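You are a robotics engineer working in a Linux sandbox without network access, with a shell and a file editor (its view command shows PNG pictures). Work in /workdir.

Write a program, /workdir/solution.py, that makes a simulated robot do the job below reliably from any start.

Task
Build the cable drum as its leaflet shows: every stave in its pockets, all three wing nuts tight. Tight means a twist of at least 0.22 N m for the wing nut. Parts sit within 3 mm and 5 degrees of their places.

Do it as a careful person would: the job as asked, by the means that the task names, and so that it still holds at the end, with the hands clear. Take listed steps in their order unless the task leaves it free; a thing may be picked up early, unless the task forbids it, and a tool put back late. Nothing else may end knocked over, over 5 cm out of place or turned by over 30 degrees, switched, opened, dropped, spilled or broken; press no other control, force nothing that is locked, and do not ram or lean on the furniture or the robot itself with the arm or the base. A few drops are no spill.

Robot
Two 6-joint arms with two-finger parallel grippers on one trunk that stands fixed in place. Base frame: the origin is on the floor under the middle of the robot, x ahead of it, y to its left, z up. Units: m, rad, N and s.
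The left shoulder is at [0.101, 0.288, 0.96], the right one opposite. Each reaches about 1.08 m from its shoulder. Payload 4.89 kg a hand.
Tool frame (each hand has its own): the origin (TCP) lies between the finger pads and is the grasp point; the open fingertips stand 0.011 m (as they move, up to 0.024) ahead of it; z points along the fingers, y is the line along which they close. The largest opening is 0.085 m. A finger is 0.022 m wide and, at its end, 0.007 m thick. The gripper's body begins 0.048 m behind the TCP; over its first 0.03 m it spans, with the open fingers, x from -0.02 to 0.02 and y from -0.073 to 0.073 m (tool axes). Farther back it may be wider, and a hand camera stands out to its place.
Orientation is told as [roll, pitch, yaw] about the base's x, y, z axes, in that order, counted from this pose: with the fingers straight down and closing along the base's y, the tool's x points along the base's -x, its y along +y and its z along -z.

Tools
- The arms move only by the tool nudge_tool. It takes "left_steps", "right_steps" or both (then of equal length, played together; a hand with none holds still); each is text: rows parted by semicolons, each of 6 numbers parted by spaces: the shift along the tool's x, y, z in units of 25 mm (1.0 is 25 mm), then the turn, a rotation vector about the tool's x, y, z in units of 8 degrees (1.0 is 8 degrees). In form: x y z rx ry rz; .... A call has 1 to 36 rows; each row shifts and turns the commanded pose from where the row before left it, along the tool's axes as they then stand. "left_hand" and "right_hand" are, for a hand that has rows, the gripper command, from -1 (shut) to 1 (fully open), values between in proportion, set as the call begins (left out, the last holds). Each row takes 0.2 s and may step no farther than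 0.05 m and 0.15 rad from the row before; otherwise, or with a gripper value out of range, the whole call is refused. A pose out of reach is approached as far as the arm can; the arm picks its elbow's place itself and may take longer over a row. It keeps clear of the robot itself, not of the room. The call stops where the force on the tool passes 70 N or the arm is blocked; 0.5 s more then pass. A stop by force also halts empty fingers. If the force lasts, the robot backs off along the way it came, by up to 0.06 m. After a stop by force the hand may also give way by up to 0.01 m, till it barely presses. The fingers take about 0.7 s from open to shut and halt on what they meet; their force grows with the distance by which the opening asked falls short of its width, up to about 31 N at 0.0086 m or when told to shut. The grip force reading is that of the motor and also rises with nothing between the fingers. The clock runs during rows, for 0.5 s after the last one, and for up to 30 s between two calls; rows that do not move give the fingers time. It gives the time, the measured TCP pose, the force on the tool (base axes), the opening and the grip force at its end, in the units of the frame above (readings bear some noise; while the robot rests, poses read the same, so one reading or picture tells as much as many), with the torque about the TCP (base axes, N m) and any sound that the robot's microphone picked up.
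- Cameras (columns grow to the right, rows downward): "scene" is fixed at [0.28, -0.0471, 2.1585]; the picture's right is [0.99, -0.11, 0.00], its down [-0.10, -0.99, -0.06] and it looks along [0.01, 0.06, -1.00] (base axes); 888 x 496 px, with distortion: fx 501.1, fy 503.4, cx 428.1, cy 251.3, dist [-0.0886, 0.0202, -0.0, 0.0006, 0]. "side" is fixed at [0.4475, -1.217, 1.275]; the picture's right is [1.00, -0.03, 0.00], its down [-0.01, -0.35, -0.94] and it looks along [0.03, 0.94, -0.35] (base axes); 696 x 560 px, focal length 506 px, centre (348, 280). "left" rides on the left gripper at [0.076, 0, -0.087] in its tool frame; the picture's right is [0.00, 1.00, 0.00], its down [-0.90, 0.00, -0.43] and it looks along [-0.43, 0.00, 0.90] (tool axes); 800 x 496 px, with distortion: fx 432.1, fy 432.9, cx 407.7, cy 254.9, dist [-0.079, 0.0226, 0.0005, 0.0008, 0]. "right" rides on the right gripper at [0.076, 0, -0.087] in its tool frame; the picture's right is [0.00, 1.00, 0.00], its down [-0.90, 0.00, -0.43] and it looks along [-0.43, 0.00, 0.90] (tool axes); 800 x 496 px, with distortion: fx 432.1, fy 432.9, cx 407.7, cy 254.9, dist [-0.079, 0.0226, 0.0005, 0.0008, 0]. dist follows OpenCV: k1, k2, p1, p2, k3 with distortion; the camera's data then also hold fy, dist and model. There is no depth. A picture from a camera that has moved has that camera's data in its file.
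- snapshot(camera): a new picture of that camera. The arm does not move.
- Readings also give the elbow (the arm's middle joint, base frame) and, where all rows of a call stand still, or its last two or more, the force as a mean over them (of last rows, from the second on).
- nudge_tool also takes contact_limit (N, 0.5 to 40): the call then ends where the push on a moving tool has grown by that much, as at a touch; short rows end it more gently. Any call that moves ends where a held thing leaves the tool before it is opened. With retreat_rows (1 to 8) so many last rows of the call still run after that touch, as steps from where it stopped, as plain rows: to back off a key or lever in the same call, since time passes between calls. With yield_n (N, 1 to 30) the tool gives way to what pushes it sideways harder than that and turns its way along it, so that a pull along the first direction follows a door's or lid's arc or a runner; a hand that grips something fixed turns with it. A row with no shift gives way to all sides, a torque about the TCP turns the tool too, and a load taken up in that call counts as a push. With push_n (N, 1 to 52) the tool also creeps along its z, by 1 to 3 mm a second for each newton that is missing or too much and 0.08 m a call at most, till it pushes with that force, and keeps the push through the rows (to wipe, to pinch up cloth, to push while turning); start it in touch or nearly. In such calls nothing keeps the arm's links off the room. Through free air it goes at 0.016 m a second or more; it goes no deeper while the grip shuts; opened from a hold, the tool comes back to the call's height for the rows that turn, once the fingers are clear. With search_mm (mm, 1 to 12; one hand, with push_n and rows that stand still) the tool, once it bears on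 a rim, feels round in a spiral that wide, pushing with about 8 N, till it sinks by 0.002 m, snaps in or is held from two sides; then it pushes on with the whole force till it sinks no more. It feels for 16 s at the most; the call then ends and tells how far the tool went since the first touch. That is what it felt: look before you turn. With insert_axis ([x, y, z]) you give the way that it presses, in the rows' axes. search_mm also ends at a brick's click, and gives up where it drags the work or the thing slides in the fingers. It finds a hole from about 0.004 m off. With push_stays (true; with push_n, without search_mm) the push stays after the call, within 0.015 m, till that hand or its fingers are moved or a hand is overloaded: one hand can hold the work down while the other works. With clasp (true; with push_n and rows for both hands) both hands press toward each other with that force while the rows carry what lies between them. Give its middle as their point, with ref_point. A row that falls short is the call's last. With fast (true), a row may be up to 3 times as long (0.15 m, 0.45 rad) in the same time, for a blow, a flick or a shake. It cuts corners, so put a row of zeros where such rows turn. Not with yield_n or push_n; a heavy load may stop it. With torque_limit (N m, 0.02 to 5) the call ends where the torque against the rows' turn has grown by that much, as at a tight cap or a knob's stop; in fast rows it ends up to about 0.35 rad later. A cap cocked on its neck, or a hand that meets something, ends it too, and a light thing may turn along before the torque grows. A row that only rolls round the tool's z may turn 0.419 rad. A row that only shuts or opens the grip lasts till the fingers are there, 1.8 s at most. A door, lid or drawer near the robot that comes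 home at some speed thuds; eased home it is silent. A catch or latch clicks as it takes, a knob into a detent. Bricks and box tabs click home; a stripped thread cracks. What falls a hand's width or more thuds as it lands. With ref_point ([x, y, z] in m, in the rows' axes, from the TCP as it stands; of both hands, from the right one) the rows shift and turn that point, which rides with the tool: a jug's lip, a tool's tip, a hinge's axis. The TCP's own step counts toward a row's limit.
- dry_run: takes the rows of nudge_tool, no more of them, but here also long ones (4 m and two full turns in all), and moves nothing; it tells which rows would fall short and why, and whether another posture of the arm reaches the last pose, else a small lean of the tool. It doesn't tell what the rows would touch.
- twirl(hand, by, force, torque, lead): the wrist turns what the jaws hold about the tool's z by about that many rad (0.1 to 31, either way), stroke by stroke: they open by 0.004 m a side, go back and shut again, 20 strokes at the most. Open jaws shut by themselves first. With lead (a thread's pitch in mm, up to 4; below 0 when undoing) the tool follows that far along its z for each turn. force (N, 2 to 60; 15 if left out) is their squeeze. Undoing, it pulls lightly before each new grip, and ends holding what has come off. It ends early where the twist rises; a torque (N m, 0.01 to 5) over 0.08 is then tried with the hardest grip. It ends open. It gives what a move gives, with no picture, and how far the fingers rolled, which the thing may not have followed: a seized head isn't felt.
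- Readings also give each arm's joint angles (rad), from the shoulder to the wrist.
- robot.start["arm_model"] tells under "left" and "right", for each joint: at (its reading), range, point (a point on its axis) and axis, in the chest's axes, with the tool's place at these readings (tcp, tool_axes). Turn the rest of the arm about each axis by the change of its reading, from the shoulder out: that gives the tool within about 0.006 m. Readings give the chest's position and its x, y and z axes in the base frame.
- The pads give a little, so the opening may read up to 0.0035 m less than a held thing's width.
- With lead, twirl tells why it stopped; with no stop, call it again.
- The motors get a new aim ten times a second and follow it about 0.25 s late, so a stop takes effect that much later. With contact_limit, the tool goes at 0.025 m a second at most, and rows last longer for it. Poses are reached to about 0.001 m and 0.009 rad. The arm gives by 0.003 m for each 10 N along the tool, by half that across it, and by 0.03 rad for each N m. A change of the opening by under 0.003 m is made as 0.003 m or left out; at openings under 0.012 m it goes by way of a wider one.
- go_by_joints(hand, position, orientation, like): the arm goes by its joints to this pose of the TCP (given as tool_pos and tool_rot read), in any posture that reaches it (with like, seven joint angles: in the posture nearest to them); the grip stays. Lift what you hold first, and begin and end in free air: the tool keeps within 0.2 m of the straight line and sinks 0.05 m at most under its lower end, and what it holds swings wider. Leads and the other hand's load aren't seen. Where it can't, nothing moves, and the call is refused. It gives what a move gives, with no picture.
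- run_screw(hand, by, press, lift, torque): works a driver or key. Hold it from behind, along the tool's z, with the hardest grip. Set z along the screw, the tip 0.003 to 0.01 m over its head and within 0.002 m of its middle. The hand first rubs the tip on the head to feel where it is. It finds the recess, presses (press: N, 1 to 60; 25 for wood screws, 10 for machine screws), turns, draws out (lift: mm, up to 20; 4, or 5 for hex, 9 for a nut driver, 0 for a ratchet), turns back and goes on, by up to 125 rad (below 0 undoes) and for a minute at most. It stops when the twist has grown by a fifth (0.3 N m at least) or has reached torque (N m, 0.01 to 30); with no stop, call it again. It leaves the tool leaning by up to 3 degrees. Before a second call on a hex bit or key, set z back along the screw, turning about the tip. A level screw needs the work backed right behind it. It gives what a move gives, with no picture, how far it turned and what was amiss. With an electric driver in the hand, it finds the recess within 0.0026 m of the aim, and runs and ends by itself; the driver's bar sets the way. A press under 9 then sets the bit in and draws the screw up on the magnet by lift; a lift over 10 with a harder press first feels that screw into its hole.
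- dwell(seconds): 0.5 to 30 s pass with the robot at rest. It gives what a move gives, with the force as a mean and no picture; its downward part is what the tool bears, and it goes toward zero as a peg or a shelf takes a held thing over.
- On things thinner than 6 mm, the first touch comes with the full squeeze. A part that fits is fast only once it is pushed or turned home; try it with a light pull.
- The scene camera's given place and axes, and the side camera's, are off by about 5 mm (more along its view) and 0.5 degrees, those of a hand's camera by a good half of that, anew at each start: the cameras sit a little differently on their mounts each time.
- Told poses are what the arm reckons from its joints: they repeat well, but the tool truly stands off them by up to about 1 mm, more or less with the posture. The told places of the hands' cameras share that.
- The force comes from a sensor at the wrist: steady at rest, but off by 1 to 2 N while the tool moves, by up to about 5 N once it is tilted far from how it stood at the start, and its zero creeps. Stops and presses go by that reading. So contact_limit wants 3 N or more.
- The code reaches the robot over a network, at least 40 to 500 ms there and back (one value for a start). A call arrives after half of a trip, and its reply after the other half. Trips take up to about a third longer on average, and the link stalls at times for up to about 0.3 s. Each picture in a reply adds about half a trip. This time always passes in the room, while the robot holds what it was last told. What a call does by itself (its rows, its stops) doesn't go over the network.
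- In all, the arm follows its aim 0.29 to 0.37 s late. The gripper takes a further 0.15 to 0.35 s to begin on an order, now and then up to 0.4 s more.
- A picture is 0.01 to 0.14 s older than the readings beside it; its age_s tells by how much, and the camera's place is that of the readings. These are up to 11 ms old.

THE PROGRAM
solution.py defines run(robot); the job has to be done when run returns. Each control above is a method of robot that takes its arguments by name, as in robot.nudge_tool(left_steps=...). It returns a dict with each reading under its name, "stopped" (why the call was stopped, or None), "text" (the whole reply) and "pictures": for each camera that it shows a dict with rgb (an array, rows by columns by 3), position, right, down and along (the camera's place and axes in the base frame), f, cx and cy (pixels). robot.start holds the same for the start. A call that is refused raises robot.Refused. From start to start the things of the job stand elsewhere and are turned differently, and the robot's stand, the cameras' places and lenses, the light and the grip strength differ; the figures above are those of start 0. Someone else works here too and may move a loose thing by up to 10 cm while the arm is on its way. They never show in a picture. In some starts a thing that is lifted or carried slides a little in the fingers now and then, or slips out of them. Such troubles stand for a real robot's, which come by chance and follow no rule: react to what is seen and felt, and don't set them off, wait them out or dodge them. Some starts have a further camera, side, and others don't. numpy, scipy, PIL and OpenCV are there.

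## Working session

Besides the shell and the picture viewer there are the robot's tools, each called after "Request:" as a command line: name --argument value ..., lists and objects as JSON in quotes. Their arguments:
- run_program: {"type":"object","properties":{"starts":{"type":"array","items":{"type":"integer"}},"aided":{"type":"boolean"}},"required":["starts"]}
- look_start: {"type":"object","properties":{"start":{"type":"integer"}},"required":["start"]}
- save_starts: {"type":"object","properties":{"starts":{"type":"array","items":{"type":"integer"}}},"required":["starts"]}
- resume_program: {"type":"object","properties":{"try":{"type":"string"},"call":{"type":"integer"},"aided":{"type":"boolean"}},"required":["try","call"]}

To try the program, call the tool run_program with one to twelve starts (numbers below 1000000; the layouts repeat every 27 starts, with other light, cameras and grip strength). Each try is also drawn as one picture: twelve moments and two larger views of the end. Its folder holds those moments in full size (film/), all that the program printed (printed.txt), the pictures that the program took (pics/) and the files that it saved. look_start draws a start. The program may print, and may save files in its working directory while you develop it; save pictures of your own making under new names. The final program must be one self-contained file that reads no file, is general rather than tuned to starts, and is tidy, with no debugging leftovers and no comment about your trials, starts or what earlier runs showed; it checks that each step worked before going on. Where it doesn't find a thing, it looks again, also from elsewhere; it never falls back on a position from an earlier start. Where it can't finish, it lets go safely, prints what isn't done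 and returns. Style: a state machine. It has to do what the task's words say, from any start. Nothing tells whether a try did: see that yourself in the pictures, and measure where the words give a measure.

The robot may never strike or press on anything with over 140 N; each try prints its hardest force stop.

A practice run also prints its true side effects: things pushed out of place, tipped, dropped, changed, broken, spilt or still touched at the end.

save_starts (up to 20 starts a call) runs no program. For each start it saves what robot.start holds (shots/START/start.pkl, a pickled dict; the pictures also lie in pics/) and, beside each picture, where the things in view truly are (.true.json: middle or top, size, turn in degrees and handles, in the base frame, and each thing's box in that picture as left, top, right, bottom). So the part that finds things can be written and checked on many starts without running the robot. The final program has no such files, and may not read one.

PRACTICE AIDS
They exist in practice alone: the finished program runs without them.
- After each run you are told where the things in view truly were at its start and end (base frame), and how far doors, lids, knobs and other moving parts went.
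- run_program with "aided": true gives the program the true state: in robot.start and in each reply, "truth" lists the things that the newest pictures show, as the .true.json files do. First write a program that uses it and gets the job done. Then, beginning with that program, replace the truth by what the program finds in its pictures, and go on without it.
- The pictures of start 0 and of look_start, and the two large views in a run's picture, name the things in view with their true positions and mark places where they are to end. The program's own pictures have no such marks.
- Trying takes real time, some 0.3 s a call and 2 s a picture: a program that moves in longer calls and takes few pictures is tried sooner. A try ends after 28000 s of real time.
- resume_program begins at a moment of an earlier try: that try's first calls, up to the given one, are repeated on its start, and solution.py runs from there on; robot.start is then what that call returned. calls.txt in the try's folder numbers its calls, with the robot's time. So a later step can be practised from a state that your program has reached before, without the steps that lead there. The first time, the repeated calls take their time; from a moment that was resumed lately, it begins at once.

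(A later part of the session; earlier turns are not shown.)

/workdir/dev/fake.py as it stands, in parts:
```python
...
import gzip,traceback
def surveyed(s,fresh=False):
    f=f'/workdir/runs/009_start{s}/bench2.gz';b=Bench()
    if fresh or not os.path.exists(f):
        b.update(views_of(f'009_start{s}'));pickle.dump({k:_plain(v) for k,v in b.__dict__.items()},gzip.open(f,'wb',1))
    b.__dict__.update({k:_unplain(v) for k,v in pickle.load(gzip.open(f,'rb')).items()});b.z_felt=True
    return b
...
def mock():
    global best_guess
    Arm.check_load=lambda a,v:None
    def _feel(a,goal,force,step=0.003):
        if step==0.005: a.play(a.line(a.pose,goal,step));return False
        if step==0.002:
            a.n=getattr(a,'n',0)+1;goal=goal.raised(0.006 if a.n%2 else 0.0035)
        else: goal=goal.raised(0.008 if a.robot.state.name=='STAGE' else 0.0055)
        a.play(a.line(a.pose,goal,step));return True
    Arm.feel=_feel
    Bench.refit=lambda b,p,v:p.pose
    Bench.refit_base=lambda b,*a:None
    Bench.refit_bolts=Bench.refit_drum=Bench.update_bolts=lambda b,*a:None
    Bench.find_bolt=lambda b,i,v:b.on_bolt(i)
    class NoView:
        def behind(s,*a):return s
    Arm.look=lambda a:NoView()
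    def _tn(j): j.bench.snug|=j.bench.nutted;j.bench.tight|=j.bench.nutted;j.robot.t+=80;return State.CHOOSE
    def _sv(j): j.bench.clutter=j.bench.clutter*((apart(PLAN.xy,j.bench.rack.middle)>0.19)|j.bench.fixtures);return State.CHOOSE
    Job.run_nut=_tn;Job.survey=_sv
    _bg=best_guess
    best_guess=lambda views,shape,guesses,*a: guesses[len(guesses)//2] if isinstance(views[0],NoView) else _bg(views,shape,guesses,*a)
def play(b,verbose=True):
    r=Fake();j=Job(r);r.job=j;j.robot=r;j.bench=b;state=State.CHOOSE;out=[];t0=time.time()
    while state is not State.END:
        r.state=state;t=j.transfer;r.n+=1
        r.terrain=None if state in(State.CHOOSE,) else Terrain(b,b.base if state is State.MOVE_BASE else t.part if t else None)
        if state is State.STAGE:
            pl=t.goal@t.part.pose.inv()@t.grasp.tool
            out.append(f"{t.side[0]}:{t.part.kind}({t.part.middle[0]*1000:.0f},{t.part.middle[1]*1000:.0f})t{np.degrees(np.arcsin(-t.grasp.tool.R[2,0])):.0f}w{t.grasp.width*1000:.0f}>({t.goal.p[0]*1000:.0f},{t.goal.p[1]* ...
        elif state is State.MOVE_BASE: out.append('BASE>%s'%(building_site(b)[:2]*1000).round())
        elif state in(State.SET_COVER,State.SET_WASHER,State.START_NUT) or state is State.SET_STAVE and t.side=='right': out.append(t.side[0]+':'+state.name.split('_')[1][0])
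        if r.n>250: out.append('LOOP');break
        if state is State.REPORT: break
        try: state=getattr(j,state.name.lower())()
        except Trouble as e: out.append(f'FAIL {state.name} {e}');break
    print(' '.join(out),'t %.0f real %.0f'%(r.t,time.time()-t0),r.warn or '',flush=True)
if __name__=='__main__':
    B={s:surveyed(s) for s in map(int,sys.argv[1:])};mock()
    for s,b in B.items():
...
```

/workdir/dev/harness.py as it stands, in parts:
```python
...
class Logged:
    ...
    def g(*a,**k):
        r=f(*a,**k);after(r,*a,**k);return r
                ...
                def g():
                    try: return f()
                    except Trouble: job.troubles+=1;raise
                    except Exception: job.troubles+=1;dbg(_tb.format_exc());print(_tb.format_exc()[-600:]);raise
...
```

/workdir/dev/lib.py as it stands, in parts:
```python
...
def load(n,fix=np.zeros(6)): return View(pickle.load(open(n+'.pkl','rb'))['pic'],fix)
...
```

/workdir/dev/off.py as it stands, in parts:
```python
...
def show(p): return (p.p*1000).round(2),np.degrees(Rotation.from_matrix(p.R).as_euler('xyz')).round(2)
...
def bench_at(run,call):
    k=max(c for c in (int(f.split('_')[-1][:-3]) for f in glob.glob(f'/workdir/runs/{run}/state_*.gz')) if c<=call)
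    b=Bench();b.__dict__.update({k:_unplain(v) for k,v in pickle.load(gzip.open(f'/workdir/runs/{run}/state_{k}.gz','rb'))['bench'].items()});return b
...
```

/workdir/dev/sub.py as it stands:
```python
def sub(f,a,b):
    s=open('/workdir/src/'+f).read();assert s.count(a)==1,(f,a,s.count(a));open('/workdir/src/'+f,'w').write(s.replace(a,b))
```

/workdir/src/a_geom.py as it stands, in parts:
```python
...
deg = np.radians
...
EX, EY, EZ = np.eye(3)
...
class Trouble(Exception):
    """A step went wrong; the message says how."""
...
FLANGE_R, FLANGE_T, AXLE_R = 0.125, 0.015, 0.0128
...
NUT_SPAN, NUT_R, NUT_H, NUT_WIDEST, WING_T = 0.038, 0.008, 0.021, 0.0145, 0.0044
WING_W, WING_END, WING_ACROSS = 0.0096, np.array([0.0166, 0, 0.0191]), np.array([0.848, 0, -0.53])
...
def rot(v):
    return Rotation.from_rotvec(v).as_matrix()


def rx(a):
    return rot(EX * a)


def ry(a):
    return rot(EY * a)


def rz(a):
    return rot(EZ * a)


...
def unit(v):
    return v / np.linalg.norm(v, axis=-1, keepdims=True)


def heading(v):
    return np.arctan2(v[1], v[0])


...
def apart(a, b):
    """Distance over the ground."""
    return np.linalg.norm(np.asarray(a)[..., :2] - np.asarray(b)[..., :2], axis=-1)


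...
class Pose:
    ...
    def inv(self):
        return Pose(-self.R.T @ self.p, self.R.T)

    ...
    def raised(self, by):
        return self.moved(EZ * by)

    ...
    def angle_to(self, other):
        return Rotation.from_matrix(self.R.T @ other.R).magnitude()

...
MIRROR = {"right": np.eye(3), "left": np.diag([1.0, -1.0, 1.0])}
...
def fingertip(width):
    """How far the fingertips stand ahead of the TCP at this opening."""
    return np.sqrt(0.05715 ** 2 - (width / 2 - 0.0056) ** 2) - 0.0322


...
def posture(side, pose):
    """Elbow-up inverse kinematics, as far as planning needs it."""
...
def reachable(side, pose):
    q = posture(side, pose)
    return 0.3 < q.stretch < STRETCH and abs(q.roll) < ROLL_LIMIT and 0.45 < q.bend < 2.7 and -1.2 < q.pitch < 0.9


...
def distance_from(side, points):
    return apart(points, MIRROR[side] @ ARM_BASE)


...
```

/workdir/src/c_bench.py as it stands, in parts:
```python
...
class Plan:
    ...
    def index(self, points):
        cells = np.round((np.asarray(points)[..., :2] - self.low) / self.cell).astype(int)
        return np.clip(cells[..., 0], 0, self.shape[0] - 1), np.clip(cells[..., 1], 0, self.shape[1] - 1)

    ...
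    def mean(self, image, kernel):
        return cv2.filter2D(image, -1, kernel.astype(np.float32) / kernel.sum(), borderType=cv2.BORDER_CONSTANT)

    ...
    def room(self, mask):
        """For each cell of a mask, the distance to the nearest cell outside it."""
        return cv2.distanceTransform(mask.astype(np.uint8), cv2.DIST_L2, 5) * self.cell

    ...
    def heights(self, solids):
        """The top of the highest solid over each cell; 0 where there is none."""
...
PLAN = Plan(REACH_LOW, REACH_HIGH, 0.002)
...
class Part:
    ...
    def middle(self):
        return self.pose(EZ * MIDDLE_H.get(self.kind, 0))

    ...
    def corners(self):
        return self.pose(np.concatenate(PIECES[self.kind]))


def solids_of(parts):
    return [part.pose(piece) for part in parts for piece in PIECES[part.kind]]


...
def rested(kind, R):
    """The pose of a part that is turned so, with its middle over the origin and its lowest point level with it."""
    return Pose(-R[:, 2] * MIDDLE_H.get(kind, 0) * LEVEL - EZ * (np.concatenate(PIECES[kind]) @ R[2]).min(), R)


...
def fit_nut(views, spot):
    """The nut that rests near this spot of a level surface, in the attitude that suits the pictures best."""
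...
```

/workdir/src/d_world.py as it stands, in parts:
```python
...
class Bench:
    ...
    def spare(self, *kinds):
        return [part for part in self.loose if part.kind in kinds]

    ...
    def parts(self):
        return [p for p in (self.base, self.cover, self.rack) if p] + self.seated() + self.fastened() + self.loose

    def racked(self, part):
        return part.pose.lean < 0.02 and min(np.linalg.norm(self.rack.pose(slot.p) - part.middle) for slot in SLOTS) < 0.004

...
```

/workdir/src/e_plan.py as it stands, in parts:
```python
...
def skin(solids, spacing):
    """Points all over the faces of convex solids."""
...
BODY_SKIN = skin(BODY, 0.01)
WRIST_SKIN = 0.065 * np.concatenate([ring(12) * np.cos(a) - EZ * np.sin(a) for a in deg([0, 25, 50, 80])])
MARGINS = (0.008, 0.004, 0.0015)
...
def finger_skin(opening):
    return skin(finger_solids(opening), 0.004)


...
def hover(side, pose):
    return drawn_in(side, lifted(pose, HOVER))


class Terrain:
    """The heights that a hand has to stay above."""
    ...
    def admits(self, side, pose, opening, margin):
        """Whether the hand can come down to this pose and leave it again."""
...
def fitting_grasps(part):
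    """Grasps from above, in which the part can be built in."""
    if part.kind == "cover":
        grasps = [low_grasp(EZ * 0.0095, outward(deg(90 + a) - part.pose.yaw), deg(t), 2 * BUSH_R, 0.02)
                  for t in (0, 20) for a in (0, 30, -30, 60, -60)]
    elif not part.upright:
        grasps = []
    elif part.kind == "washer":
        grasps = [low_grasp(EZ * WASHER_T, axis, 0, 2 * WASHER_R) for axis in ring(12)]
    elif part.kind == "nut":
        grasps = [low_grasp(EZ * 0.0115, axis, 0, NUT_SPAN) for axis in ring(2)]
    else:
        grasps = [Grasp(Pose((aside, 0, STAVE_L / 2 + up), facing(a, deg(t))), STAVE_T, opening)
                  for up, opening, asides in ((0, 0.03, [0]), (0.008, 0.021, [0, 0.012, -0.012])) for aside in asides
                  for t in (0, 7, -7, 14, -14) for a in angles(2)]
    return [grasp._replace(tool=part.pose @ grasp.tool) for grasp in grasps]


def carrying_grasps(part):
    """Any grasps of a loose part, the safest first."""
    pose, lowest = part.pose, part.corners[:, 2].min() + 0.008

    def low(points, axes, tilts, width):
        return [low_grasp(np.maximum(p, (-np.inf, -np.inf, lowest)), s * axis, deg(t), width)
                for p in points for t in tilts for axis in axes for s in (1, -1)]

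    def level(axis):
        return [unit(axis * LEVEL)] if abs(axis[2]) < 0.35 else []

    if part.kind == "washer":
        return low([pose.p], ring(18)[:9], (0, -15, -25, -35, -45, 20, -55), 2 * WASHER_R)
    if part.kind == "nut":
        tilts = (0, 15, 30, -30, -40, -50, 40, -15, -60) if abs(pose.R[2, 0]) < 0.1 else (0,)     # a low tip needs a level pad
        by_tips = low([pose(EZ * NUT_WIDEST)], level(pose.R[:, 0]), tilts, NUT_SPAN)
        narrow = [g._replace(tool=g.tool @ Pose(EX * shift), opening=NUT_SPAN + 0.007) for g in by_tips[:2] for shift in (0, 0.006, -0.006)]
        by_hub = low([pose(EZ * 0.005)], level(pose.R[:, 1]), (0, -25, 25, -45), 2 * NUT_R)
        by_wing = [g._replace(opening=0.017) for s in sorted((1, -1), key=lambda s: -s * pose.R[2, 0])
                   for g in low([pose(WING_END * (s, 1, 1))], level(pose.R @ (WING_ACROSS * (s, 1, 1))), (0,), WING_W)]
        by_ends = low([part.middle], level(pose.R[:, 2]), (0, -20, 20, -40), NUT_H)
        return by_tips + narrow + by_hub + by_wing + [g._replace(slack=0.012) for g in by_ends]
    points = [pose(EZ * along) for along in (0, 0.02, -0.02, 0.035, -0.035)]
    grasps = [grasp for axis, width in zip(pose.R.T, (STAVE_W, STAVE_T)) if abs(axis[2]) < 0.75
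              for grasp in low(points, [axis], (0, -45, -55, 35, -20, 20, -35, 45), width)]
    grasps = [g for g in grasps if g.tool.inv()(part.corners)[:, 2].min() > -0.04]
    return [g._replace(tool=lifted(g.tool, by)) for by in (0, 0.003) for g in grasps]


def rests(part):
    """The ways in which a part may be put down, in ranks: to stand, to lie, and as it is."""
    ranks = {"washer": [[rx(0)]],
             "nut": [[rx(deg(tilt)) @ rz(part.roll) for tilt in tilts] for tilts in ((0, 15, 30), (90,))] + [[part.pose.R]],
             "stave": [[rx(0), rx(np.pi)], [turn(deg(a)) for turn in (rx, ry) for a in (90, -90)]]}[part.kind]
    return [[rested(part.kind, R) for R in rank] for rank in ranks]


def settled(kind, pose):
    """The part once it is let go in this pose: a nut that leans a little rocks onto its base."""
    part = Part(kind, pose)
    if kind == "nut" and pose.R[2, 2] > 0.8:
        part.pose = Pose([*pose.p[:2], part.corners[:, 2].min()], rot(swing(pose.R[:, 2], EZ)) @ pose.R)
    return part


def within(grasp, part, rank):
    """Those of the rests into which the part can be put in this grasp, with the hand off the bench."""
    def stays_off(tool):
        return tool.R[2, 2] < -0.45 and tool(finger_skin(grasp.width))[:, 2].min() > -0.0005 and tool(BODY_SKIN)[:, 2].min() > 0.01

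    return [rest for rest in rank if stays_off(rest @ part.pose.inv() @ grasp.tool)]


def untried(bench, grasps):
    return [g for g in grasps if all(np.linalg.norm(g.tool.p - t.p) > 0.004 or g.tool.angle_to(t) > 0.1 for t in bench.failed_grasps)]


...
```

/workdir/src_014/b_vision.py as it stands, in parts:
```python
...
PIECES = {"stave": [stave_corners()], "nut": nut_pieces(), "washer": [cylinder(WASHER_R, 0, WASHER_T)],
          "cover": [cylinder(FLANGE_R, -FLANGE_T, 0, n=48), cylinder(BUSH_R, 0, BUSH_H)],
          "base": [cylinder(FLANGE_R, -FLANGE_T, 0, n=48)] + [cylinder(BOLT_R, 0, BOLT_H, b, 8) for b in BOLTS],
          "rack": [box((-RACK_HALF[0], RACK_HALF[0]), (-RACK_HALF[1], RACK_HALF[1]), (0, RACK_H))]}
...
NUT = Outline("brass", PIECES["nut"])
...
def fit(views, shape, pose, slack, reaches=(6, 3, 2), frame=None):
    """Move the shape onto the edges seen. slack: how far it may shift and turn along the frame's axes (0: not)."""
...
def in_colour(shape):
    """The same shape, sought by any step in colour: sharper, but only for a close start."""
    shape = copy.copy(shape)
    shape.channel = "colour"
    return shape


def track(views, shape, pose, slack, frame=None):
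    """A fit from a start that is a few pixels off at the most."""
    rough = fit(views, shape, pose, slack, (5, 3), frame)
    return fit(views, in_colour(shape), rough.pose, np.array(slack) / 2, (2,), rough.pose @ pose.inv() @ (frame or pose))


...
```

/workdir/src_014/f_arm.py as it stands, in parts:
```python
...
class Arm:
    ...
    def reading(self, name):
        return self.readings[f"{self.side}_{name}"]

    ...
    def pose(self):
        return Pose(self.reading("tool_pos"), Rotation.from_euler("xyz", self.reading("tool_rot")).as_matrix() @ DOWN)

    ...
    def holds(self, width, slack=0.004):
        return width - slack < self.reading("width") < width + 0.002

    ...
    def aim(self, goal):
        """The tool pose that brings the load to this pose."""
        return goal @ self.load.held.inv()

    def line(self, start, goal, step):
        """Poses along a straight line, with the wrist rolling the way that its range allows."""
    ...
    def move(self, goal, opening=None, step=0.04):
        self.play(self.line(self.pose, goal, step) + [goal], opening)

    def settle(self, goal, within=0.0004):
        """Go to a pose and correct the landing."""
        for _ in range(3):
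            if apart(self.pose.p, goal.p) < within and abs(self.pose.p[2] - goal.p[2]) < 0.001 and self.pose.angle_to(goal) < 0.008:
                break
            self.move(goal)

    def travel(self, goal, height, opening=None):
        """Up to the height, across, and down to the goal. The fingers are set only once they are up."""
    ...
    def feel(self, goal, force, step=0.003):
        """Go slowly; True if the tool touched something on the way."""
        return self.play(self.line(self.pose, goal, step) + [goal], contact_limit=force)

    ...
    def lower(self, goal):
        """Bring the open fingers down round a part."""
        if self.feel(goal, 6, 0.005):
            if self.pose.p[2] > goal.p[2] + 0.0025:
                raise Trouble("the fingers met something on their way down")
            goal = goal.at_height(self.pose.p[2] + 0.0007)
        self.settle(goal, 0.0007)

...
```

```bash
cd /workdir && cat dev/sub.py && cat > /tmp/e1.py <<'EOF'
import sys;sys.path.insert(0,'/workdir/dev')
from sub import sub
sub('b_vision','''    return fit(views, in_colour(shape), rough.pose, np.array(slack) / 2, (2,), rough.pose @ pose.inv() @ (frame or pose))
''','''    fine = fit(views, in_colour(shape), rough.pose, np.array(slack) / 2, (2,), rough.pose @ pose.inv() @ (frame or pose))
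    return fine if fine.support > 0.8 * rough.support else rough
''')
sub('c_bench','''        """Its turn about its own z axis, counted from where its x axis is level."""
        return np.arctan2(*self.pose.R[2, :2])''','''        """How steeply its x axis rises."""
        return np.arcsin(np.clip(self.pose.R[2, 0], -1, 1))''')
sub('c_bench','''NUT_RESTS = [rested("nut", rx(deg(tilt)) @ rz(deg(roll)))
             for tilt, roll in ((90, 0), (0, 0), (119, 0), (90, 18), (90, -18), (90, 9), (90, -9), (49, 90), (180, 0))]''',
'''NUT_RESTS = [rested("nut", rx(deg(tilt)) @ rz(deg(roll))) for tilt, roll in ((90, 0), (0, 0), (119, 0), (90, 18), (90, -18), (49, 90), (180, 0))]''')
sub('c_bench','''        each = [fit([view], NUT, guess, (0.004, 0.004, 0, 0, 0, 0.2), (5, 3, 2), Pose(spot)) for view in views]''',
'''        each = [track([view], NUT, guess, (0.004, 0.004, 0, 0, 0, 0.2), Pose(spot)) for view in views]''')
sub('c_bench','''            other = track(views, shape, fit_nut(views, np.array([*frame.p[:2], part.corners[:, 2].min()])).pose, slack, frame)
''','''            other = fit_nut(views, np.array([*frame.p[:2], part.corners[:, 2].min()]))
''')
sub('e_plan','''        tilts = (0, 15, 30, -30, -40, -50, 40, -15, -60) if abs(pose.R[2, 0]) < 0.1 else (0,)     # a low tip needs a level pad''',
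'''        tilts = (0, 15, 30, -30, -40, -50, 40, -15, -60) if abs(part.roll) < 0.1 else (0,)      # a low tip needs a level pad''')
sub('e_plan','''        by_wing = [g._replace(opening=0.017) for s in sorted((1, -1), key=lambda s: -s * pose.R[2, 0])
''','''        by_wing = [g._replace(opening=0.017) for s in sorted((1, -1), key=lambda s: -s * part.roll) if abs(pose.R[2, 2]) < 0.1
''')
sub('e_plan','''for tilts in ((0, 15, 30), (90,))]''','''for tilts in ((0, 15, 30), (119, 90))]''')
sub('e_plan','''def untried(bench, grasps):
    return [g for g in grasps if all(np.linalg.norm(g.tool.p - t.p) > 0.004 or g.tool.angle_to(t) > 0.1 for t in bench.failed_grasps)]''',
'''def promising(bench, grasps):
    """Those grasps that have not failed twice."""
    return [g for g in grasps if sum(np.linalg.norm(g.tool.p - t.p) < 0.004 and g.tool.angle_to(t) < 0.1 for t in bench.failed_grasps) < 2]''')
sub('e_plan','sorted(untried(bench, fitting','sorted(promising(bench, fitting')
sub('e_plan','grasps = untried(bench, carrying','grasps = promising(bench, carrying')
sub('e_plan','''    def clears(self, side, pose, opening, margin):
        wrists = (posture(side, pose).wrists[:, None] + WRIST_SKIN).reshape(-1, 3)
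        points = np.r_[pose(finger_skin(round(opening, 3))), pose(BODY_SKIN) - EZ * 0.01, wrists]
        return (points[:, 2] > self.tops[margin][PLAN.index(points)] - 0.0015).all()
''','''    def is_under(self, points, margin):
        return (points[:, 2] > self.tops[margin][PLAN.index(points)] - 0.0015).all()

    def clears(self, side, pose, opening, margin):
        wrists = (posture(side, pose).wrists[:, None] + WRIST_SKIN).reshape(-1, 3)
        return self.is_under(np.r_[pose(finger_skin(round(opening, 3))), pose(BODY_SKIN) - EZ * 0.01, wrists], margin)

    def lets_pass(self, side, poses, load):
        """Whether the hand can carry its load through these poses, well above everything."""
        points = load.held(skin(PIECES[load.kind], 0.006))
        return all(reachable(side, pose) and self.clears(side, pose.raised(-0.02), load.width, MARGINS[0])
                   and self.is_under(pose.raised(-0.02)(points), MARGINS[0]) for pose in poses)
''')
sub('e_plan','''        cost = apart(PLAN.xy, near) - 4 * np.minimum(low, radius + 0.04) - 2 * np.minimum(tall, 0.14)
''','''        cost = (apart(PLAN.xy, near) - 4 * np.minimum(low, radius + 0.04) - 2 * np.minimum(tall, 0.14)
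                - 4 * np.minimum(PLAN.room(self.bench.table), 0.11))
''')
sub('f_arm','''    def grip(self, opening):''','''    def skim(self, width):
        """Feel for the ground, and stand so that the fingertips just reach it once they have closed to this width."""
        self.feel(self.pose.raised(-0.012), 4, 0.002)
        self.settle(self.pose.raised(fingertip(width) - fingertip(self.reading("width")) - 0.0005), 0.0007)

    def grip(self, opening):''')
sub('g_job','''        arm.lower(tool)
        arm.grip(0)
        if not arm.holds(grasp.width, grasp.slack):''','''        arm.lower(tool)
        if part.kind == "nut" and abs(part.roll) > 0.1 and grasp.width == NUT_SPAN:
            arm.skim(grasp.width)
        arm.grip(0)
        if not arm.holds(grasp.width, grasp.slack):''')
sub('g_job','''        """Put the load on the bench and see that it stays so."""
        self.travel(arm, hover(arm.side, arm.aim(goal)))
''','''        """Put the load on the bench, carrying it low where the way is free, and see that it stays so."""
        above = hover(arm.side, arm.aim(goal))
        if Terrain(self.bench, self.bench.cover if arm.load.kind == "cover" else None).lets_pass(arm.side, arm.line(arm.pose, above, 0.01), arm.load):
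            arm.move(above)
        else:
            self.travel(arm, above)
''')
EOF
python3 /tmp/e1.py && grep -n "untried" -r src; grep -n "def settle" -A8 src/f_arm.py | head -12
```

```text
def sub(f,a,b):
    s=open('/workdir/src/'+f).read();assert s.count(a)==1,(f,a,s.count(a));open('/workdir/src/'+f,'w').write(s.replace(a,b))
80:    def settle(self, goal, within=0.0004):
81-        """Go to a pose and correct the landing."""
82-        for _ in range(3):
83-            if apart(self.pose.p, goal.p) < within and abs(self.pose.p[2] - goal.p[2]) < 0.001 and self.pose.angle_to(goal) < 0.008:
84-                break
85-            self.move(goal)
86-
87-    def travel(self, goal, height, opening=None):
88-        """Up to the height, across, and down to the goal. The fingers are set only once they are up."""Traceback (most recent call last):
  File "/tmp/e1.py", line 3, in <module>
    sub('b_vision','''    return fit(views, in_colour(shape), rough.pose, np.array(slack) / 2, (2,), rough.pose @ pose.inv() @ (frame or pose))
    ~~~^^^^^^^^^^^^^^^^^^^^^^^^^^^^^^^^^^^^^^^^^^^^^^^^^^^^^^^^^^^^^^^^^^^^^^^^^^^^^^^^^^^^^^^^^^^^^^^^^^^^^^^^^^^^^^^^^^^^^^^^^^^^^^^^^^^^^^^^
    ''','''    fine = fit(views, in_colour(shape), rough.pose, np.array(slack) / 2, (2,), rough.pose @ pose.inv() @ (frame or pose))
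    ^^^^^^^^^^^^^^^^^^^^^^^^^^^^^^^^^^^^^^^^^^^^^^^^^^^^^^^^^^^^^^^^^^^^^^^^^^^^^^^^^^^^^^^^^^^^^^^^^^^^^^^^^^^^^^^^^^^^^^^^^^^^^^^^
        return fine if fine.support > 0.8 * rough.support else rough
        ^^^^^^^^^^^^^^^^^^^^^^^^^^^^^^^^^^^^^^^^^^^^^^^^^^^^^^^^^^^^
    ''')
    ^^^^
  File "/workdir/dev/sub.py", line 2, in sub
    s=open('/workdir/src/'+f).read();assert s.count(a)==1,(f,a,s.count(a));open('/workdir/src/'+f,'w').write(s.replace(a,b))
      ~~~~^^^^^^^^^^^^^^^^^^^
FileNotFoundError: [Errno 2] No such file or directory: '/workdir/src/b_vision'
```

```bash
cd /workdir && cat > dev/sub.py <<'EOF'
def sub(f,a,b):
    f='/workdir/src/'+f+('' if f.endswith('.py') else '.py')
    s=open(f).read();assert s.count(a)==1,(f,a,s.count(a));open(f,'w').write(s.replace(a,b))
EOF
sed -i 's/Terrain(self.bench, self.bench.cover if arm.load.kind == "cover" else None)/Terrain(self.bench)/' /tmp/e1.py && python3 /tmp/e1.py && grep -n "untried" -r src; python3 - <<'EOF'
s=open('/workdir/dev/fake.py').read()
s=s.replace('''def surveyed(s,fresh=False):
''','''def surveyed(s,fresh=False):
    if ':' in s:
        run,call=s.split(':');return bench_at(run,int(call))
''').replace("for s in map(int,sys.argv[1:])","for s in sys.argv[1:]")
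s=s.replace("    Arm.feel=_feel\n","    Arm.feel=_feel;Arm.skim=lambda a,w:None\n")
s=s.replace("{'U' if Part(t.part.kind,t.goal).upright else 'L'}","{'U' if settled(t.part.kind,t.goal).upright else 'L'}")
open('/workdir/dev/fake.py','w').write(s)
EOF
export OMP_NUM_THREADS=1; (timeout 500 python3 dev/fake.py 1 4 9 10 015_start25:19 015_start26:49 015_start25:140 > /tmp/f1.txt 2>&1 & timeout 500 python3 dev/fake.py 11 12 014_start21:25 014_start23:20 014_start24:25 015_start9:142 > /tmp/f2.txt 2>&1; wait); cat /tmp/f1.txt /tmp/f2.txt | cut -c1-700
```

```text
== start 1 z 0.7396 rack [873.43 234.06 739.62] [ 0.    0.   90.04] [9, 3, 3]
l:nut(717,104)t-0w38>(644,182)t-60U r:nut(633,-33)t-0w38>(641,-274)t-60U BASE>[746.  -6.] r:C l:W l:W l:W r:N l:N r:nut(623,-200)t-15w38>(643,-254)t45U r:N t 795 real 4 
== start 4 z 0.7392 rack [873.52 234.6  739.24] [ 0.   0.  90.2] [9, 3, 3]
r:washer(639,-80)t-0w28>(642,-246)t-0U BASE>[748.  -2.] r:C r:W l:W l:W l:nut(635,317)t-0w38>(648,306)t7L l:nut(648,316)t-0w38>(643,314)t-60U l:N l:nut(739,285)t-0w38>(735,282)t-60U l:N l:nut(807,427)t-0w38>(801,430)t-60U l:N t 842 real 4 
== start 9 z 0.7393 rack [873.82 234.31 739.27] [ 0.    0.   90.17] [9, 3, 3]
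l:washer(662,112)t-0w28>(642,242)t-0U BASE>[748.  -2.] r:C l:W l:W l:washer(996,198)t-15w28>(878,394)t-15U l:W l:nut(711,424)t-0w38>(707,426)t-60U l:N l:nut(744,211)t-0w38>(729,260)t-60U l:N l:nut(1020,331)t15w38>(868,400)t15L l:nut(878,400)t-15w38>(873,400)t45U l:N t 859 real 3 
== start 10 z 0.7396 rack [874.01 234.35 739.62] [ 0.    0.   90.12] [9, 3, 3]
BASE>[748.  -2.] r:C l:W l:washer(980,201)t-15w28>(876,394)t-15U l:W l:washer(968,42)t-25w28>(748,264)t-25U l:W l:nut(643,196)t-0w38>(641,251)t28L l:nut(648,244)t-0w38>(643,246)t-60U l:N l:nut(720,342)t-0w38>(715,340)t-60U l:N l:nut(946,387)t-0w38>(873,402)t-60U l:N t 858 real 3 
== start 015_start25:19 z 0.7397 rack [873.7 233.7 739.7] [ 0.    0.   90.08] [9, 3, 3]
r:nut(692,19)t-0w38>(643,-252)t-60U r:washer(656,-105)t-0w28>(638,-182)t-0U l:washer(691,122)t-0w28>(672,256)t-0U l:washer(630,87)t-0w28>(624,238)t-0U BASE>[746.  -6.] r:C l:W r:W l:W r:N l:nut(651,193)t-0w38>(643,244)t-60U l:N l:nut(750,374)t-0w38>(745,372)t-60U l:N t 868 real 4 
== start 015_start26:49 z 0.7392 rack [874.27 233.69 739.22] [ 0.    0.   90.08] [9, 3, 3]
l:washer(739,122)t-0w28>(666,314)t-0U BASE>[746.  -6.] r:C l:W l:W l:washer(1067,293)t-35w28>(878,392)t-35U l:W l:nut(665,239)t-0w38>(646,237)t-60U l:N l:nut(717,258)t-0w38>(711,260)t-60U l:N FAIL CHOOSE no nut is in sight and in reach t 683 real 3 
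== start 015_start25:140 z 0.7397 rack [874.06 233.89 739.7 ] [ 0.    0.   89.95] [9, 3, 3]
r:washer(655,-105)t-0w28>(644,-252)t-0U l:washer(691,122)t-0w28>(666,246)t-0U l:washer(629,87)t-0w28>(630,202)t-0U BASE>[746.  -6.] r:C r:W l:W l:W FAIL CHOOSE no nut is in sight and in reach t 413 real 184 
== start 11 z 0.7399 rack [873.17 334.38 739.92] [ 0.    0.   90.02] [9, 3, 3]
BASE>[746.   6.] r:C l:W l:W l:W l:nut(645,329)t-0w38>(644,332)t-60U l:N l:nut(678,424)t-0w38>(671,417)t7L l:nut(678,424)t-0w38>(674,420)t-60U l:N l:nut(761,523)t-0w38>(757,522)t-60U l:N t 815 real 4 
== start 12 z 0.7392 rack [873.93 333.73 739.19] [ 0.    0.   89.92] [9, 3, 3]
BASE>[746.   6.] r:C l:W l:W l:W l:nut(716,211)t-60w38>(707,267)t15U l:N l:nut(755,446)t-0w38>(742,451)t-60U l:N l:nut(965,228)t-20w21>(738,260)t-20L l:nut(742,270)t-0w38>(737,268)t-60U l:N t 816 real 3 
== start 014_start21:25 z 0.7394 rack [874.91 234.03 739.43] [ 0.    0.   89.93] [9, 3, 3]
r:nut(639,-38)t-0w38>(645,-248)t-60U l:nut(684,113)t-0w38>(641,236)t-60U BASE>[748.  -2.] r:C l:W l:W l:washer(985,116)t-15w28>(750,262)t-15U l:W l:N r:N FAIL CHOOSE no nut is in sight and in reach t 670 real 4 
== start 014_start23:20 z 0.7403 rack [874.5  234.3  740.32] [ 0.    0.   89.86] [9, 3, 3]
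l:washer(767,105)t-15w28>(724,210)t-15U BASE>[748.  -2.] r:C l:W l:washer(945,37)t-35w28>(750,264)t-35U l:W l:washer(1021,3)t-55w28>(750,264)t-55U l:W l:nut(657,217)t-0w38>(648,241)t-60U l:N l:nut(692,330)t-0w38>(687,328)t-60U l:N l:nut(823,367)t-0w10>(829,407)t-0L l:nut(822,400)t-0w38>(817,402)t-60U l:N t 892 real 4 
== start 014_start24:25 z 0.7392 rack [873.95 234.3  739.22] [ 0.    0.   90.05] [9, 3, 3]
l:nut(676,29)t-0w38>(645,244)t-60U l:nut(640,136)t-0w38>(635,174)t-60U r:washer(689,-32)t-0w28>(642,-246)t-0U l:washer(701,133)t-0w28>(708,224)t-0U BASE>[748.  -2.] r:C l:W r:W l:W l:N l:N l:nut(740,408)t-0w38>(738,403)t-60U l:N t 852 real 3 
== start 015_start9:142 z 0.7391 rack [874.39 233.91 739.11] [ 0.    0.   89.99] [9, 3, 3]
l:washer(662,112)t-0w28>(638,240)t-0U BASE>[748.  -2.] r:C l:W l:W l:washer(998,198)t-15w28>(858,394)t-15U l:W l:nut(629,169)t-0w38>(637,246)t-60U l:N l:nut(716,420)t30w38>(711,422)t-59U l:N l:nut(888,452)t-0w38>(873,414)t-60U l:N t 843 real 3 Traceback (most recent call last):
  File "/tmp/e1.py", line 15, in <module>
    sub('c_bench','''            other = track(views, shape, fit_nut(views, np.array([*frame.p[:2], part.corners[:, 2].min()])).pose, slack, frame)
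    ~~~^^^^^^^^^^^^^^^^^^^^^^^^^^^^^^^^^^^^^^^^^^^^^^^^^^^^^^^^^^^^^^^^^^^^^^^^^^^^^^^^^^^^^^^^^^^^^^^^^^^^^^^^^^^^^^^^^^^^^^^^^^^^^^^^^^^^^^^^^^^^
    ''','''            other = fit_nut(views, np.array([*frame.p[:2], part.corners[:, 2].min()]))
    ^^^^^^^^^^^^^^^^^^^^^^^^^^^^^^^^^^^^^^^^^^^^^^^^^^^^^^^^^^^^^^^^^^^^^^^^^^^^^^^^^^^^^^^^^^^^^
    ''')
    ^^^^
  File "/workdir/dev/sub.py", line 3, in sub
    s=open(f).read();assert s.count(a)==1,(f,a,s.count(a));open(f,'w').write(s.replace(a,b))
                            ^^^^^^^^^^^^^
AssertionError: ('/workdir/src/c_bench.py', '            other = track(views, shape, fit_nut(views, np.array([*frame.p[:2], part.corners[:, 2].min()])).pose, slack, frame)\n', 0)
```

```bash
cd /workdir && python3 - <<'EOF'
s=open('/tmp/e1.py').read()
head=s[:s.index("sub('b_vision'")]
rest=s[s.index("sub('c_bench','''            other"):].replace("sub('c_bench'","sub('d_world'",1)
exec(head+rest)
EOF
grep -n "untried" -r src; export OMP_NUM_THREADS=1; (timeout 500 python3 dev/fake.py 1 4 015_start26:49 015_start25:140 > /tmp/f1.txt 2>&1 & timeout 500 python3 dev/fake.py 11 014_start21:25 015_start9:142 > /tmp/f2.txt 2>&1; wait); cat /tmp/f1.txt /tmp/f2.txt | cut -c1-700
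```

```text
== start 1 z 0.7396 rack [873.43 234.06 739.62] [ 0.    0.   90.04] [9, 3, 3]
l:nut(717,104)t-0w38>(709,198)t-60U r:nut(633,-33)t-0w38>(700,-509)t-60U BASE>[746.  -6.] r:C l:W l:W l:W r:N l:N r:nut(623,-200)t-15w38>(693,-264)t45U r:N t 795 real 4 
== start 4 z 0.7392 rack [873.52 234.6  739.24] [ 0.   0.  90.2] [9, 3, 3]
r:washer(639,-80)t-0w28>(698,-214)t-0U BASE>[748.  -2.] r:C l:W r:W l:W l:nut(635,317)t-0w38>(698,336)t7L l:nut(698,346)t-0w38>(693,344)t-60U l:N l:nut(739,285)t-0w38>(735,282)t-60U l:N l:nut(807,427)t-0w38>(801,430)t-60U l:N t 839 real 3 
== start 015_start26:49 z 0.7392 rack [874.27 233.69 739.22] [ 0.    0.   90.08] [9, 3, 3]
l:washer(739,122)t-0w28>(698,330)t-0U BASE>[746.  -6.] r:C l:W l:W l:washer(1067,293)t-35w28>(878,392)t-35U l:W l:nut(665,239)t-0w38>(693,332)t-60U l:N l:nut(717,258)t-0w38>(711,260)t-60U l:N FAIL CHOOSE no nut is in sight and in reach t 679 real 3 
== start 015_start25:140 z 0.7397 rack [874.06 233.89 739.7 ] [ 0.    0.   89.95] [9, 3, 3]
r:washer(655,-105)t-0w28>(698,-214)t-0U l:washer(691,122)t-0w28>(698,228)t-0U l:washer(629,87)t-0w28>(698,296)t-0U BASE>[746.  -6.] r:C l:W l:W r:W FAIL CHOOSE no nut is in sight and in reach t 409 real 218 
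== start 11 z 0.7399 rack [873.17 334.38 739.92] [ 0.    0.   90.02] [9, 3, 3]
BASE>[746.   6.] r:C l:W l:W l:W l:nut(645,329)t-0w38>(693,326)t-60U l:N l:nut(678,424)t-0w38>(691,417)t7L l:nut(698,424)t-0w38>(694,420)t-60U l:N l:nut(761,523)t-0w38>(757,522)t-60U l:N t 822 real 4 
== start 014_start21:25 z 0.7394 rack [874.91 234.03 739.43] [ 0.    0.   89.93] [9, 3, 3]
r:nut(639,-38)t-0w38>(695,-206)t-60U l:nut(684,113)t-0w38>(691,204)t-60U BASE>[748.  -2.] r:C l:W l:W l:washer(985,116)t-15w28>(750,262)t-15U l:W l:N r:N FAIL CHOOSE no nut is in sight and in reach t 667 real 5 
== start 015_start9:142 z 0.7391 rack [874.39 233.91 739.11] [ 0.    0.   89.99] [9, 3, 3]
l:washer(662,112)t-0w28>(692,236)t-0U BASE>[748.  -2.] r:C l:W l:W l:washer(998,198)t-15w28>(858,394)t-15U l:W l:nut(629,169)t-0w38>(687,258)t-60U l:N l:nut(716,420)t30w38>(711,422)t-59U l:N l:nut(888,452)t-0w38>(873,404)t-60U l:N t 836 real 3 
```

```bash
cd /workdir && cat > /tmp/p1.py <<'EOF'
exec(open('/workdir/dev/off.py').read())
def study(b,p,reserved=()):
    print('PART',p.kind,*show(p.pose))
    here,there,ranks=Terrain(b,p),Terrain(b,p,reserved),rests(p)
    for g in carrying_grasps(p):
        ok=[(s,m) for s in MIRROR for m in MARGINS if here.admits(s,g.tool,g.opening,m)]
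        cl=[m for m in MARGINS if here.clears('left',g.tool,g.opening,m)]
        if ok or cl: print('  w%.0f o%.0f t%.0f yaw%.0f'%(g.width*1000,g.opening*1000,np.degrees(np.arcsin(-g.tool.R[2,0])),np.degrees(heading(-g.tool.R[:,0]))),'ok',ok[:1],'clear',cl[:1],'stretch %.3f'%posture('left',g.tool).stretch,[len(within(g,p,r)) for r in ranks])
if __name__=='__main__':
    b=bench_at('015_start26',49);b.loose=[p for p in b.loose if p.kind!='stave']
    b.clutter=b.clutter*((apart(PLAN.xy,b.rack.middle)>0.19)|b.fixtures)
    study(b,[p for p in b.spare('nut') if p.middle[0]>0.9][0])
    b=bench_at('014_start21',25)
    study(b,[p for p in b.spare('nut') if p.middle[0]>0.8][0])
    b=bench_at('015_start25',140)
    study(b,b.spare('nut')[0])
EOF
OMP_NUM_THREADS=1 python3 /tmp/p1.py; grep "PICK t.*nut" runs/014_start21/debug.txt | head -3 | cut -c1-220
```

```text
PART nut [949.27 170.59 747.82] [90.    0.   76.44]
  w38 o45 t-0 yaw-14 ok [] clear [0.004] stretch 0.836 [0, 1, 1]
  w38 o45 t-0 yaw166 ok [] clear [0.004] stretch 0.836 [1, 1, 1]
  w10 o17 t-0 yaw18 ok [] clear [0.008] stretch 0.834 [0, 1, 1]
  w10 o17 t-0 yaw-162 ok [] clear [0.008] stretch 0.834 [0, 1, 1]
PART nut [830.87  97.23 748.03] [ 90.     0.   148.15]
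PART nut [684.16 166.35 760.9 ] [180.     0.   143.52]
  w38 o50 t-0 yaw54 ok [('right', 0.004)] clear [0.004] stretch 0.562 [0, 0, 1]
  w38 o50 t-0 yaw-126 ok [('right', 0.004)] clear [0.004] stretch 0.562 [0, 0, 1]
  w38 o50 t15 yaw54 ok [('right', 0.004)] clear [0.004] stretch 0.548 [0, 0, 1]
  w38 o50 t15 yaw-126 ok [('left', 0.0015)] clear [0.0015] stretch 0.583 [0, 0, 1]
  w38 o50 t30 yaw54 ok [('right', 0.004)] clear [0.004] stretch 0.541 [0, 0, 1]
  w38 o50 t30 yaw-126 ok [('left', 0.004)] clear [0.004] stretch 0.610 [0, 0, 1]
  w38 o50 t-30 yaw54 ok [('left', 0.004)] clear [0.004] stretch 0.610 [0, 0, 1]
  w38 o50 t-30 yaw-126 ok [('right', 0.004)] clear [0.004] stretch 0.541 [0, 0, 1]
  w38 o50 t-40 yaw54 ok [('left', 0.0015)] clear [0.0015] stretch 0.631 [0, 0, 1]
  w38 o50 t-40 yaw-126 ok [('right', 0.004)] clear [0.004] stretch 0.541 [0, 0, 1]
  w38 o50 t-50 yaw-126 ok [('right', 0.004)] clear [0.004] stretch 0.544 [0, 0, 1]
  w38 o50 t40 yaw54 ok [('right', 0.004)] clear [0.004] stretch 0.541 [0, 0, 1]
  w38 o50 t40 yaw-126 ok [('left', 0.0015)] clear [0.0015] stretch 0.631 [0, 0, 1]
  w38 o50 t-15 yaw54 ok [('left', 0.004)] clear [0.004] stretch 0.583 [0, 0, 1]
  w38 o50 t-15 yaw-126 ok [('right', 0.004)] clear [0.004] stretch 0.548 [0, 0, 1]
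  w38 o45 t-0 yaw54 ok [('right', 0.004)] clear [0.004] stretch 0.562 [0, 0, 1]
  w38 o45 t-0 yaw54 ok [('right', 0.0015)] clear [0.0015] stretch 0.561 [0, 0, 1]
  w38 o45 t-0 yaw54 ok [('right', 0.008)] clear [0.008] stretch 0.564 [0, 0, 1]
  w38 o45 t-0 yaw-126 ok [('right', 0.004)] clear [0.004] stretch 0.562 [0, 0, 1]
  w38 o45 t-0 yaw-126 ok [('right', 0.008)] clear [0.008] stretch 0.564 [0, 0, 1]
  w38 o45 t-0 yaw-126 ok [('right', 0.0015)] clear [0.0015] stretch 0.561 [0, 0, 1]
  w16 o28 t-0 yaw-36 ok [('right', 0.008)] clear [0.008] stretch 0.563 [0, 0, 1]
  w16 o28 t-0 yaw144 ok [('right', 0.008)] clear [0.008] stretch 0.563 [0, 0, 1]
  w16 o28 t-25 yaw-36 ok [('right', 0.008)] clear [0.008] stretch 0.680 [0, 0, 1]
  w16 o28 t-25 yaw144 ok [('right', 0.008)] clear [0.008] stretch 0.461 [0, 0, 1]
  w16 o28 t25 yaw-36 ok [('right', 0.008)] clear [0.008] stretch 0.461 [0, 0, 1]
  w16 o28 t25 yaw144 ok [('right', 0.008)] clear [0.008] stretch 0.680 [0, 0, 1]
  w16 o28 t-45 yaw-36 ok [('right', 0.008)] clear [0.008] stretch 0.769 [0, 0, 1]
  w16 o28 t-45 yaw144 ok [('right', 0.008)] clear [0.008] stretch 0.412 [0, 0, 1]
[19] PICK t 49.3 real 107 right nut [629.1 -35.1 748. ] [90.   0.  71.8] grasp [642.9 -39.7 764.4] [180.    0.  161.8] 0.038 goal [ 657.4 -242.6  748. ] [ 90.   0. -45.]
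[34] PICK t 95.2 real 186 left nut [692.1 120.2 748. ] [ 90.    0.  -48.7] grasp [673.6 103.9 764.5] [180.  -50.   41.3] 0.038 goal [646.  234.  739.4] [0. 0. 0.]
[61] PICK t 158.8 real 289 left nut [665.1 133.1 751.3] [ 118.     0.  -163.2] grasp [661.4 145.4 763.8] [180.    0.  -73.2] 0.038 goal [638.  226.3 748. ] [ 90.    0.  157.5]
```

```bash
cd /workdir && cat > /tmp/e2.py <<'EOF'
import sys;sys.path.insert(0,'/workdir/dev')
from sub import sub
s=open('/workdir/src/e_plan.py').read()
a=s.index('    if part.kind == "nut":\n        tilts');b=s.index('    points = [pose(EZ * along)')
s=s[:a]+'''    if part.kind == "nut":
        rolled, tips, wings = abs(part.roll) > 0.1, pose(EZ * NUT_WIDEST), level(pose.R[:, 0])        # a low tip needs a level pad
        by_tips = low([tips], wings, (0,) if rolled else (0, 15, 30, -30, -40, -50, 40, -15, -60), NUT_SPAN)
        aside = [tips + shift * np.cross(EZ, axis) for axis in wings for shift in (0, 0.006, -0.006)]
        by_tips += [g._replace(opening=NUT_SPAN + 0.007) for g in low(aside, wings, (0,) if rolled else (0, -8, 8, -15, 15), NUT_SPAN)]
        by_hub = low([pose(EZ * 0.005)], level(pose.R[:, 1]), (0, -25, 25, -45), 2 * NUT_R)
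        by_wing = [g._replace(opening=0.017) for s in sorted((1, -1), key=lambda s: -s * part.roll) if abs(pose.R[2, 2]) < 0.1
                   for g in low([pose(WING_END * (s, 1, 1))], level(pose.R @ (WING_ACROSS * (s, 1, 1))), (0, -12, 12, -25, 25), WING_W)]
        by_ends = low([part.middle], level(pose.R[:, 2]), (0, -20, 20, -40), NUT_H)
        return by_tips + by_hub + by_wing + [g._replace(slack=0.012) for g in by_ends]
'''+s[b:]
a=s.index('def settled');b=s.index('def within')
s=s[:a]+'''def settled(kind, pose):
    """The part once it is let go in this pose: a nut that leans rocks onto its base or its hub."""
    part, tilt = Part(kind, pose), np.arccos(np.clip(pose.R[2, 2], -1, 1))
    if kind == "nut" and deg(5) < pose.lean < deg(35):
        ground = part.corners[:, 2].min()
        pivot = part.corners[part.corners[:, 2] < ground + 0.001].mean(0)
        turn = rot(unit(np.cross(EZ, pose.R[:, 2])) * ((0 if tilt < np.pi / 2 else NUT_TIPPED) - tilt))
        part.pose = Pose(pivot + turn @ (pose.p - pivot), turn @ pose.R)
        part.pose = part.pose.raised(ground - part.corners[:, 2].min())
    return part


'''+s[b:]
open('/workdir/src/e_plan.py','w').write(s)
sub('e_plan','[[rx(deg(tilt)) @ rz(part.roll) for tilt in tilts] for tilts in ((0, 15, 30), (119, 90))] + [[part.pose.R]],',
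 '[[rx(tilt) @ rz(part.roll) for tilt in tilts] for tilts in (deg([0, 15, 30]), (NUT_TIPPED, deg(90), deg(150)))] + [[part.pose.R]],')
sub('c_bench','''NUT_RESTS = [rested("nut", rx(deg(tilt)) @ rz(deg(roll))) for tilt, roll in ((90, 0), (0, 0), (119, 0), (90, 18), (90, -18), (49, 90), (180, 0))]''',
'''NUT_TIPPED = deg(119)
NUT_RESTS = [rested("nut", R) for R in (rx(deg(90)), rx(0), rx(NUT_TIPPED), rx(deg(90)) @ rz(deg(18)), rx(deg(90)) @ rz(deg(-18)),
                                        ry(deg(49)), rx(np.pi))]''')
EOF
python3 /tmp/e2.py; cat > dev/mc.py <<'EOF'
exec(open('/workdir/dev/fake.py').read().split("if __name__")[0])
import signal,io,contextlib
def layout(seed,rests=(0,)):
    rng=np.random.default_rng(seed)
    b=bench_at(*[('015_start25',19),('014_start21',19),('014_start24',25)][seed%3]) if seed%4 else surveyed('11')
    b.clutter=b.clutter*((apart(PLAN.xy,b.cover.middle)<0.2)|b.fixtures);b.z_felt=True
    while True:
        p=np.array([rng.uniform(0.745,0.88),rng.uniform(-0.09,0.02 if b.rack.middle[1]>0.3 else -0.02),b.z+FLANGE_T])
        if PLAN.room(PLAN.heights(solids_of([b.cover,b.rack]))==0)[PLAN.index(p)]>FLANGE_R+0.005: break
    b.base=Part('base',Pose(p,rz(rng.uniform(0,6.3))));b.loose=b.spare('stave')
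    for kind in ['washer']*3+['nut']*3:
        free=PLAN.room((PLAN.heights(solids_of(b.parts()))==0)&(b.clutter==0)&b.table)
        while True:
            y=rng.uniform(-0.21,0.44)+(b.rack.middle[1]-0.235);x=rng.uniform(0.605,1.09)
            if distance_from('left',np.array([x,y]))>1.05 and y>0 or y<0 and x>0.72: continue
            part=Part(kind,Pose((x,y,b.z),rz(rng.uniform(0,6.3)))@(NUT_RESTS[rng.choice(rests)] if kind=='nut' else Pose()))
            if free[PLAN.index(part.corners)].min()>0.004 and all(apart(part.middle,q.middle)>0.05 for q in b.spare('nut','washer')): break
        b.loose.append(part)
    return b
if __name__=='__main__':
    rests=eval(sys.argv[3]) if len(sys.argv)>3 else (0,)
    surveyed('11');mock()
    def alarm(*a): raise Trouble('TIMEOUT')
    signal.signal(signal.SIGALRM,alarm)
    for s in range(int(sys.argv[1]),int(sys.argv[2])):
        b=layout(s,rests);o=io.StringIO();signal.alarm(60)
        with contextlib.redirect_stdout(o): play(b)
        signal.alarm(0);t=o.getvalue().strip()
        print(s,'ok' if 'FAIL' not in t and 'LOOP' not in t and '{' not in t else 'BAD',t,[(p.kind,(p.middle[:2]*1000).round().tolist(),show(p.pose)[1].round().tolist()) for p in b.loose if p.kind!='stave' and not b.racked(p)],'rack',b.rack.middle[1].round(3),flush=True)
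EOF
export OMP_NUM_THREADS=1; (timeout 200 python3 dev/fake.py 015_start26:49 015_start25:140 014_start21:320 > /tmp/f1.txt 2>&1 & timeout 400 python3 dev/mc.py 0 40 > /tmp/f2.txt 2>&1; wait); cat /tmp/f1.txt | cut -c1-700; grep -c " ok " /tmp/f2.txt; grep -v " ok " /tmp/f2.txt | sed 's/.*FAIL/FAIL/' | cut -c1-300
```

```text
== start 015_start26:49 z 0.7392 rack [874.27 233.69 739.22] [ 0.    0.   90.08] [9, 3, 3]
l:washer(739,122)t-0w28>(698,330)t-0U BASE>[746.  -6.] r:C l:W l:W l:washer(1067,293)t-35w28>(878,392)t-35U l:W l:nut(665,239)t-0w38>(693,332)t-60U l:N l:nut(717,258)t-0w38>(711,260)t-60U l:N l:nut(959,168)t12w10>(734,264)t12L l:nut(744,260)t-0w38>(739,262)t-60U l:N t 853 real 5 
== start 015_start25:140 z 0.7397 rack [874.06 233.89 739.7 ] [ 0.    0.   89.95] [9, 3, 3]
l:nut(649,14)t15w38>(696,229)t-15L l:nut(684,166)t-8w38>(694,300)t22L r:washer(655,-105)t-0w28>(698,-214)t-0U l:washer(691,122)t-0w28>(698,374)t-0U l:washer(629,87)t-0w28>(734,198)t-0U BASE>[746.  -6.] r:C l:W r:W l:W l:nut(616,300)t15w38>(696,373)t-15L l:nut(696,374)t30w38>(693,380)t-59U l:N l:nut(695,301)t30w38>(696,309)t-59U l:N l:nut(696,230)t30w38>(693,250)t-59U l:N t 925 real 5 
== start 014_start21:320 z 0.7394 rack [875.92 234.99 739.43] [ 0.    0.   89.86] [0, 0, 3]
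r:nut(649,-247)t-0w38>(705,-261)t7L l:nut(645,235)t-0w38>(692,238)t7L r:nut(698,-268)t-0w38>(693,-266)t-60U r:N l:nut(696,248)t-0w38>(691,246)t-60U l:N FAIL CHOOSE no nut is in sight and in reach t 343 real 2 
0
Traceback (most recent call last):
  File "/workdir/dev/mc.py", line 27, in <module>
    with contextlib.redirect_stdout(o): play(b)
                                        ~~~~^^^
  File "<string>", line 65, in play
  File "/workdir/src/g_job.py", line 218, in choose
    return self.fetch("washer")
           ~~~~~~~~~~^^^^^^^^^^
  File "/workdir/src/g_job.py", line 237, in fetch
    self.transfer = plan_pick(bench, group, self.arms) or next(filter(None, (plan_staging(bench, p) for p in group)), None)
                                                          ~~~~^^^^^^^^^^^^^^^^^^^^^^^^^^^^^^^^^^^^^^^^^^^^^^^^^^^^^^^^^^^^^
  File "/workdir/src/g_job.py", line 237, in <genexpr>
    self.transfer = plan_pick(bench, group, self.arms) or next(filter(None, (plan_staging(bench, p) for p in group)), None)
                                                                             ~~~~~~~~~~~~^^^^^^^^^^
  File "/workdir/src/e_plan.py", line 217, in plan_staging
    here, there, ranks = Terrain(bench, part), Terrain(bench, part, reserved), rests(part)
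                                                                               ~~~~~^^^^^^
TypeError: 'tuple' object is not callable
```

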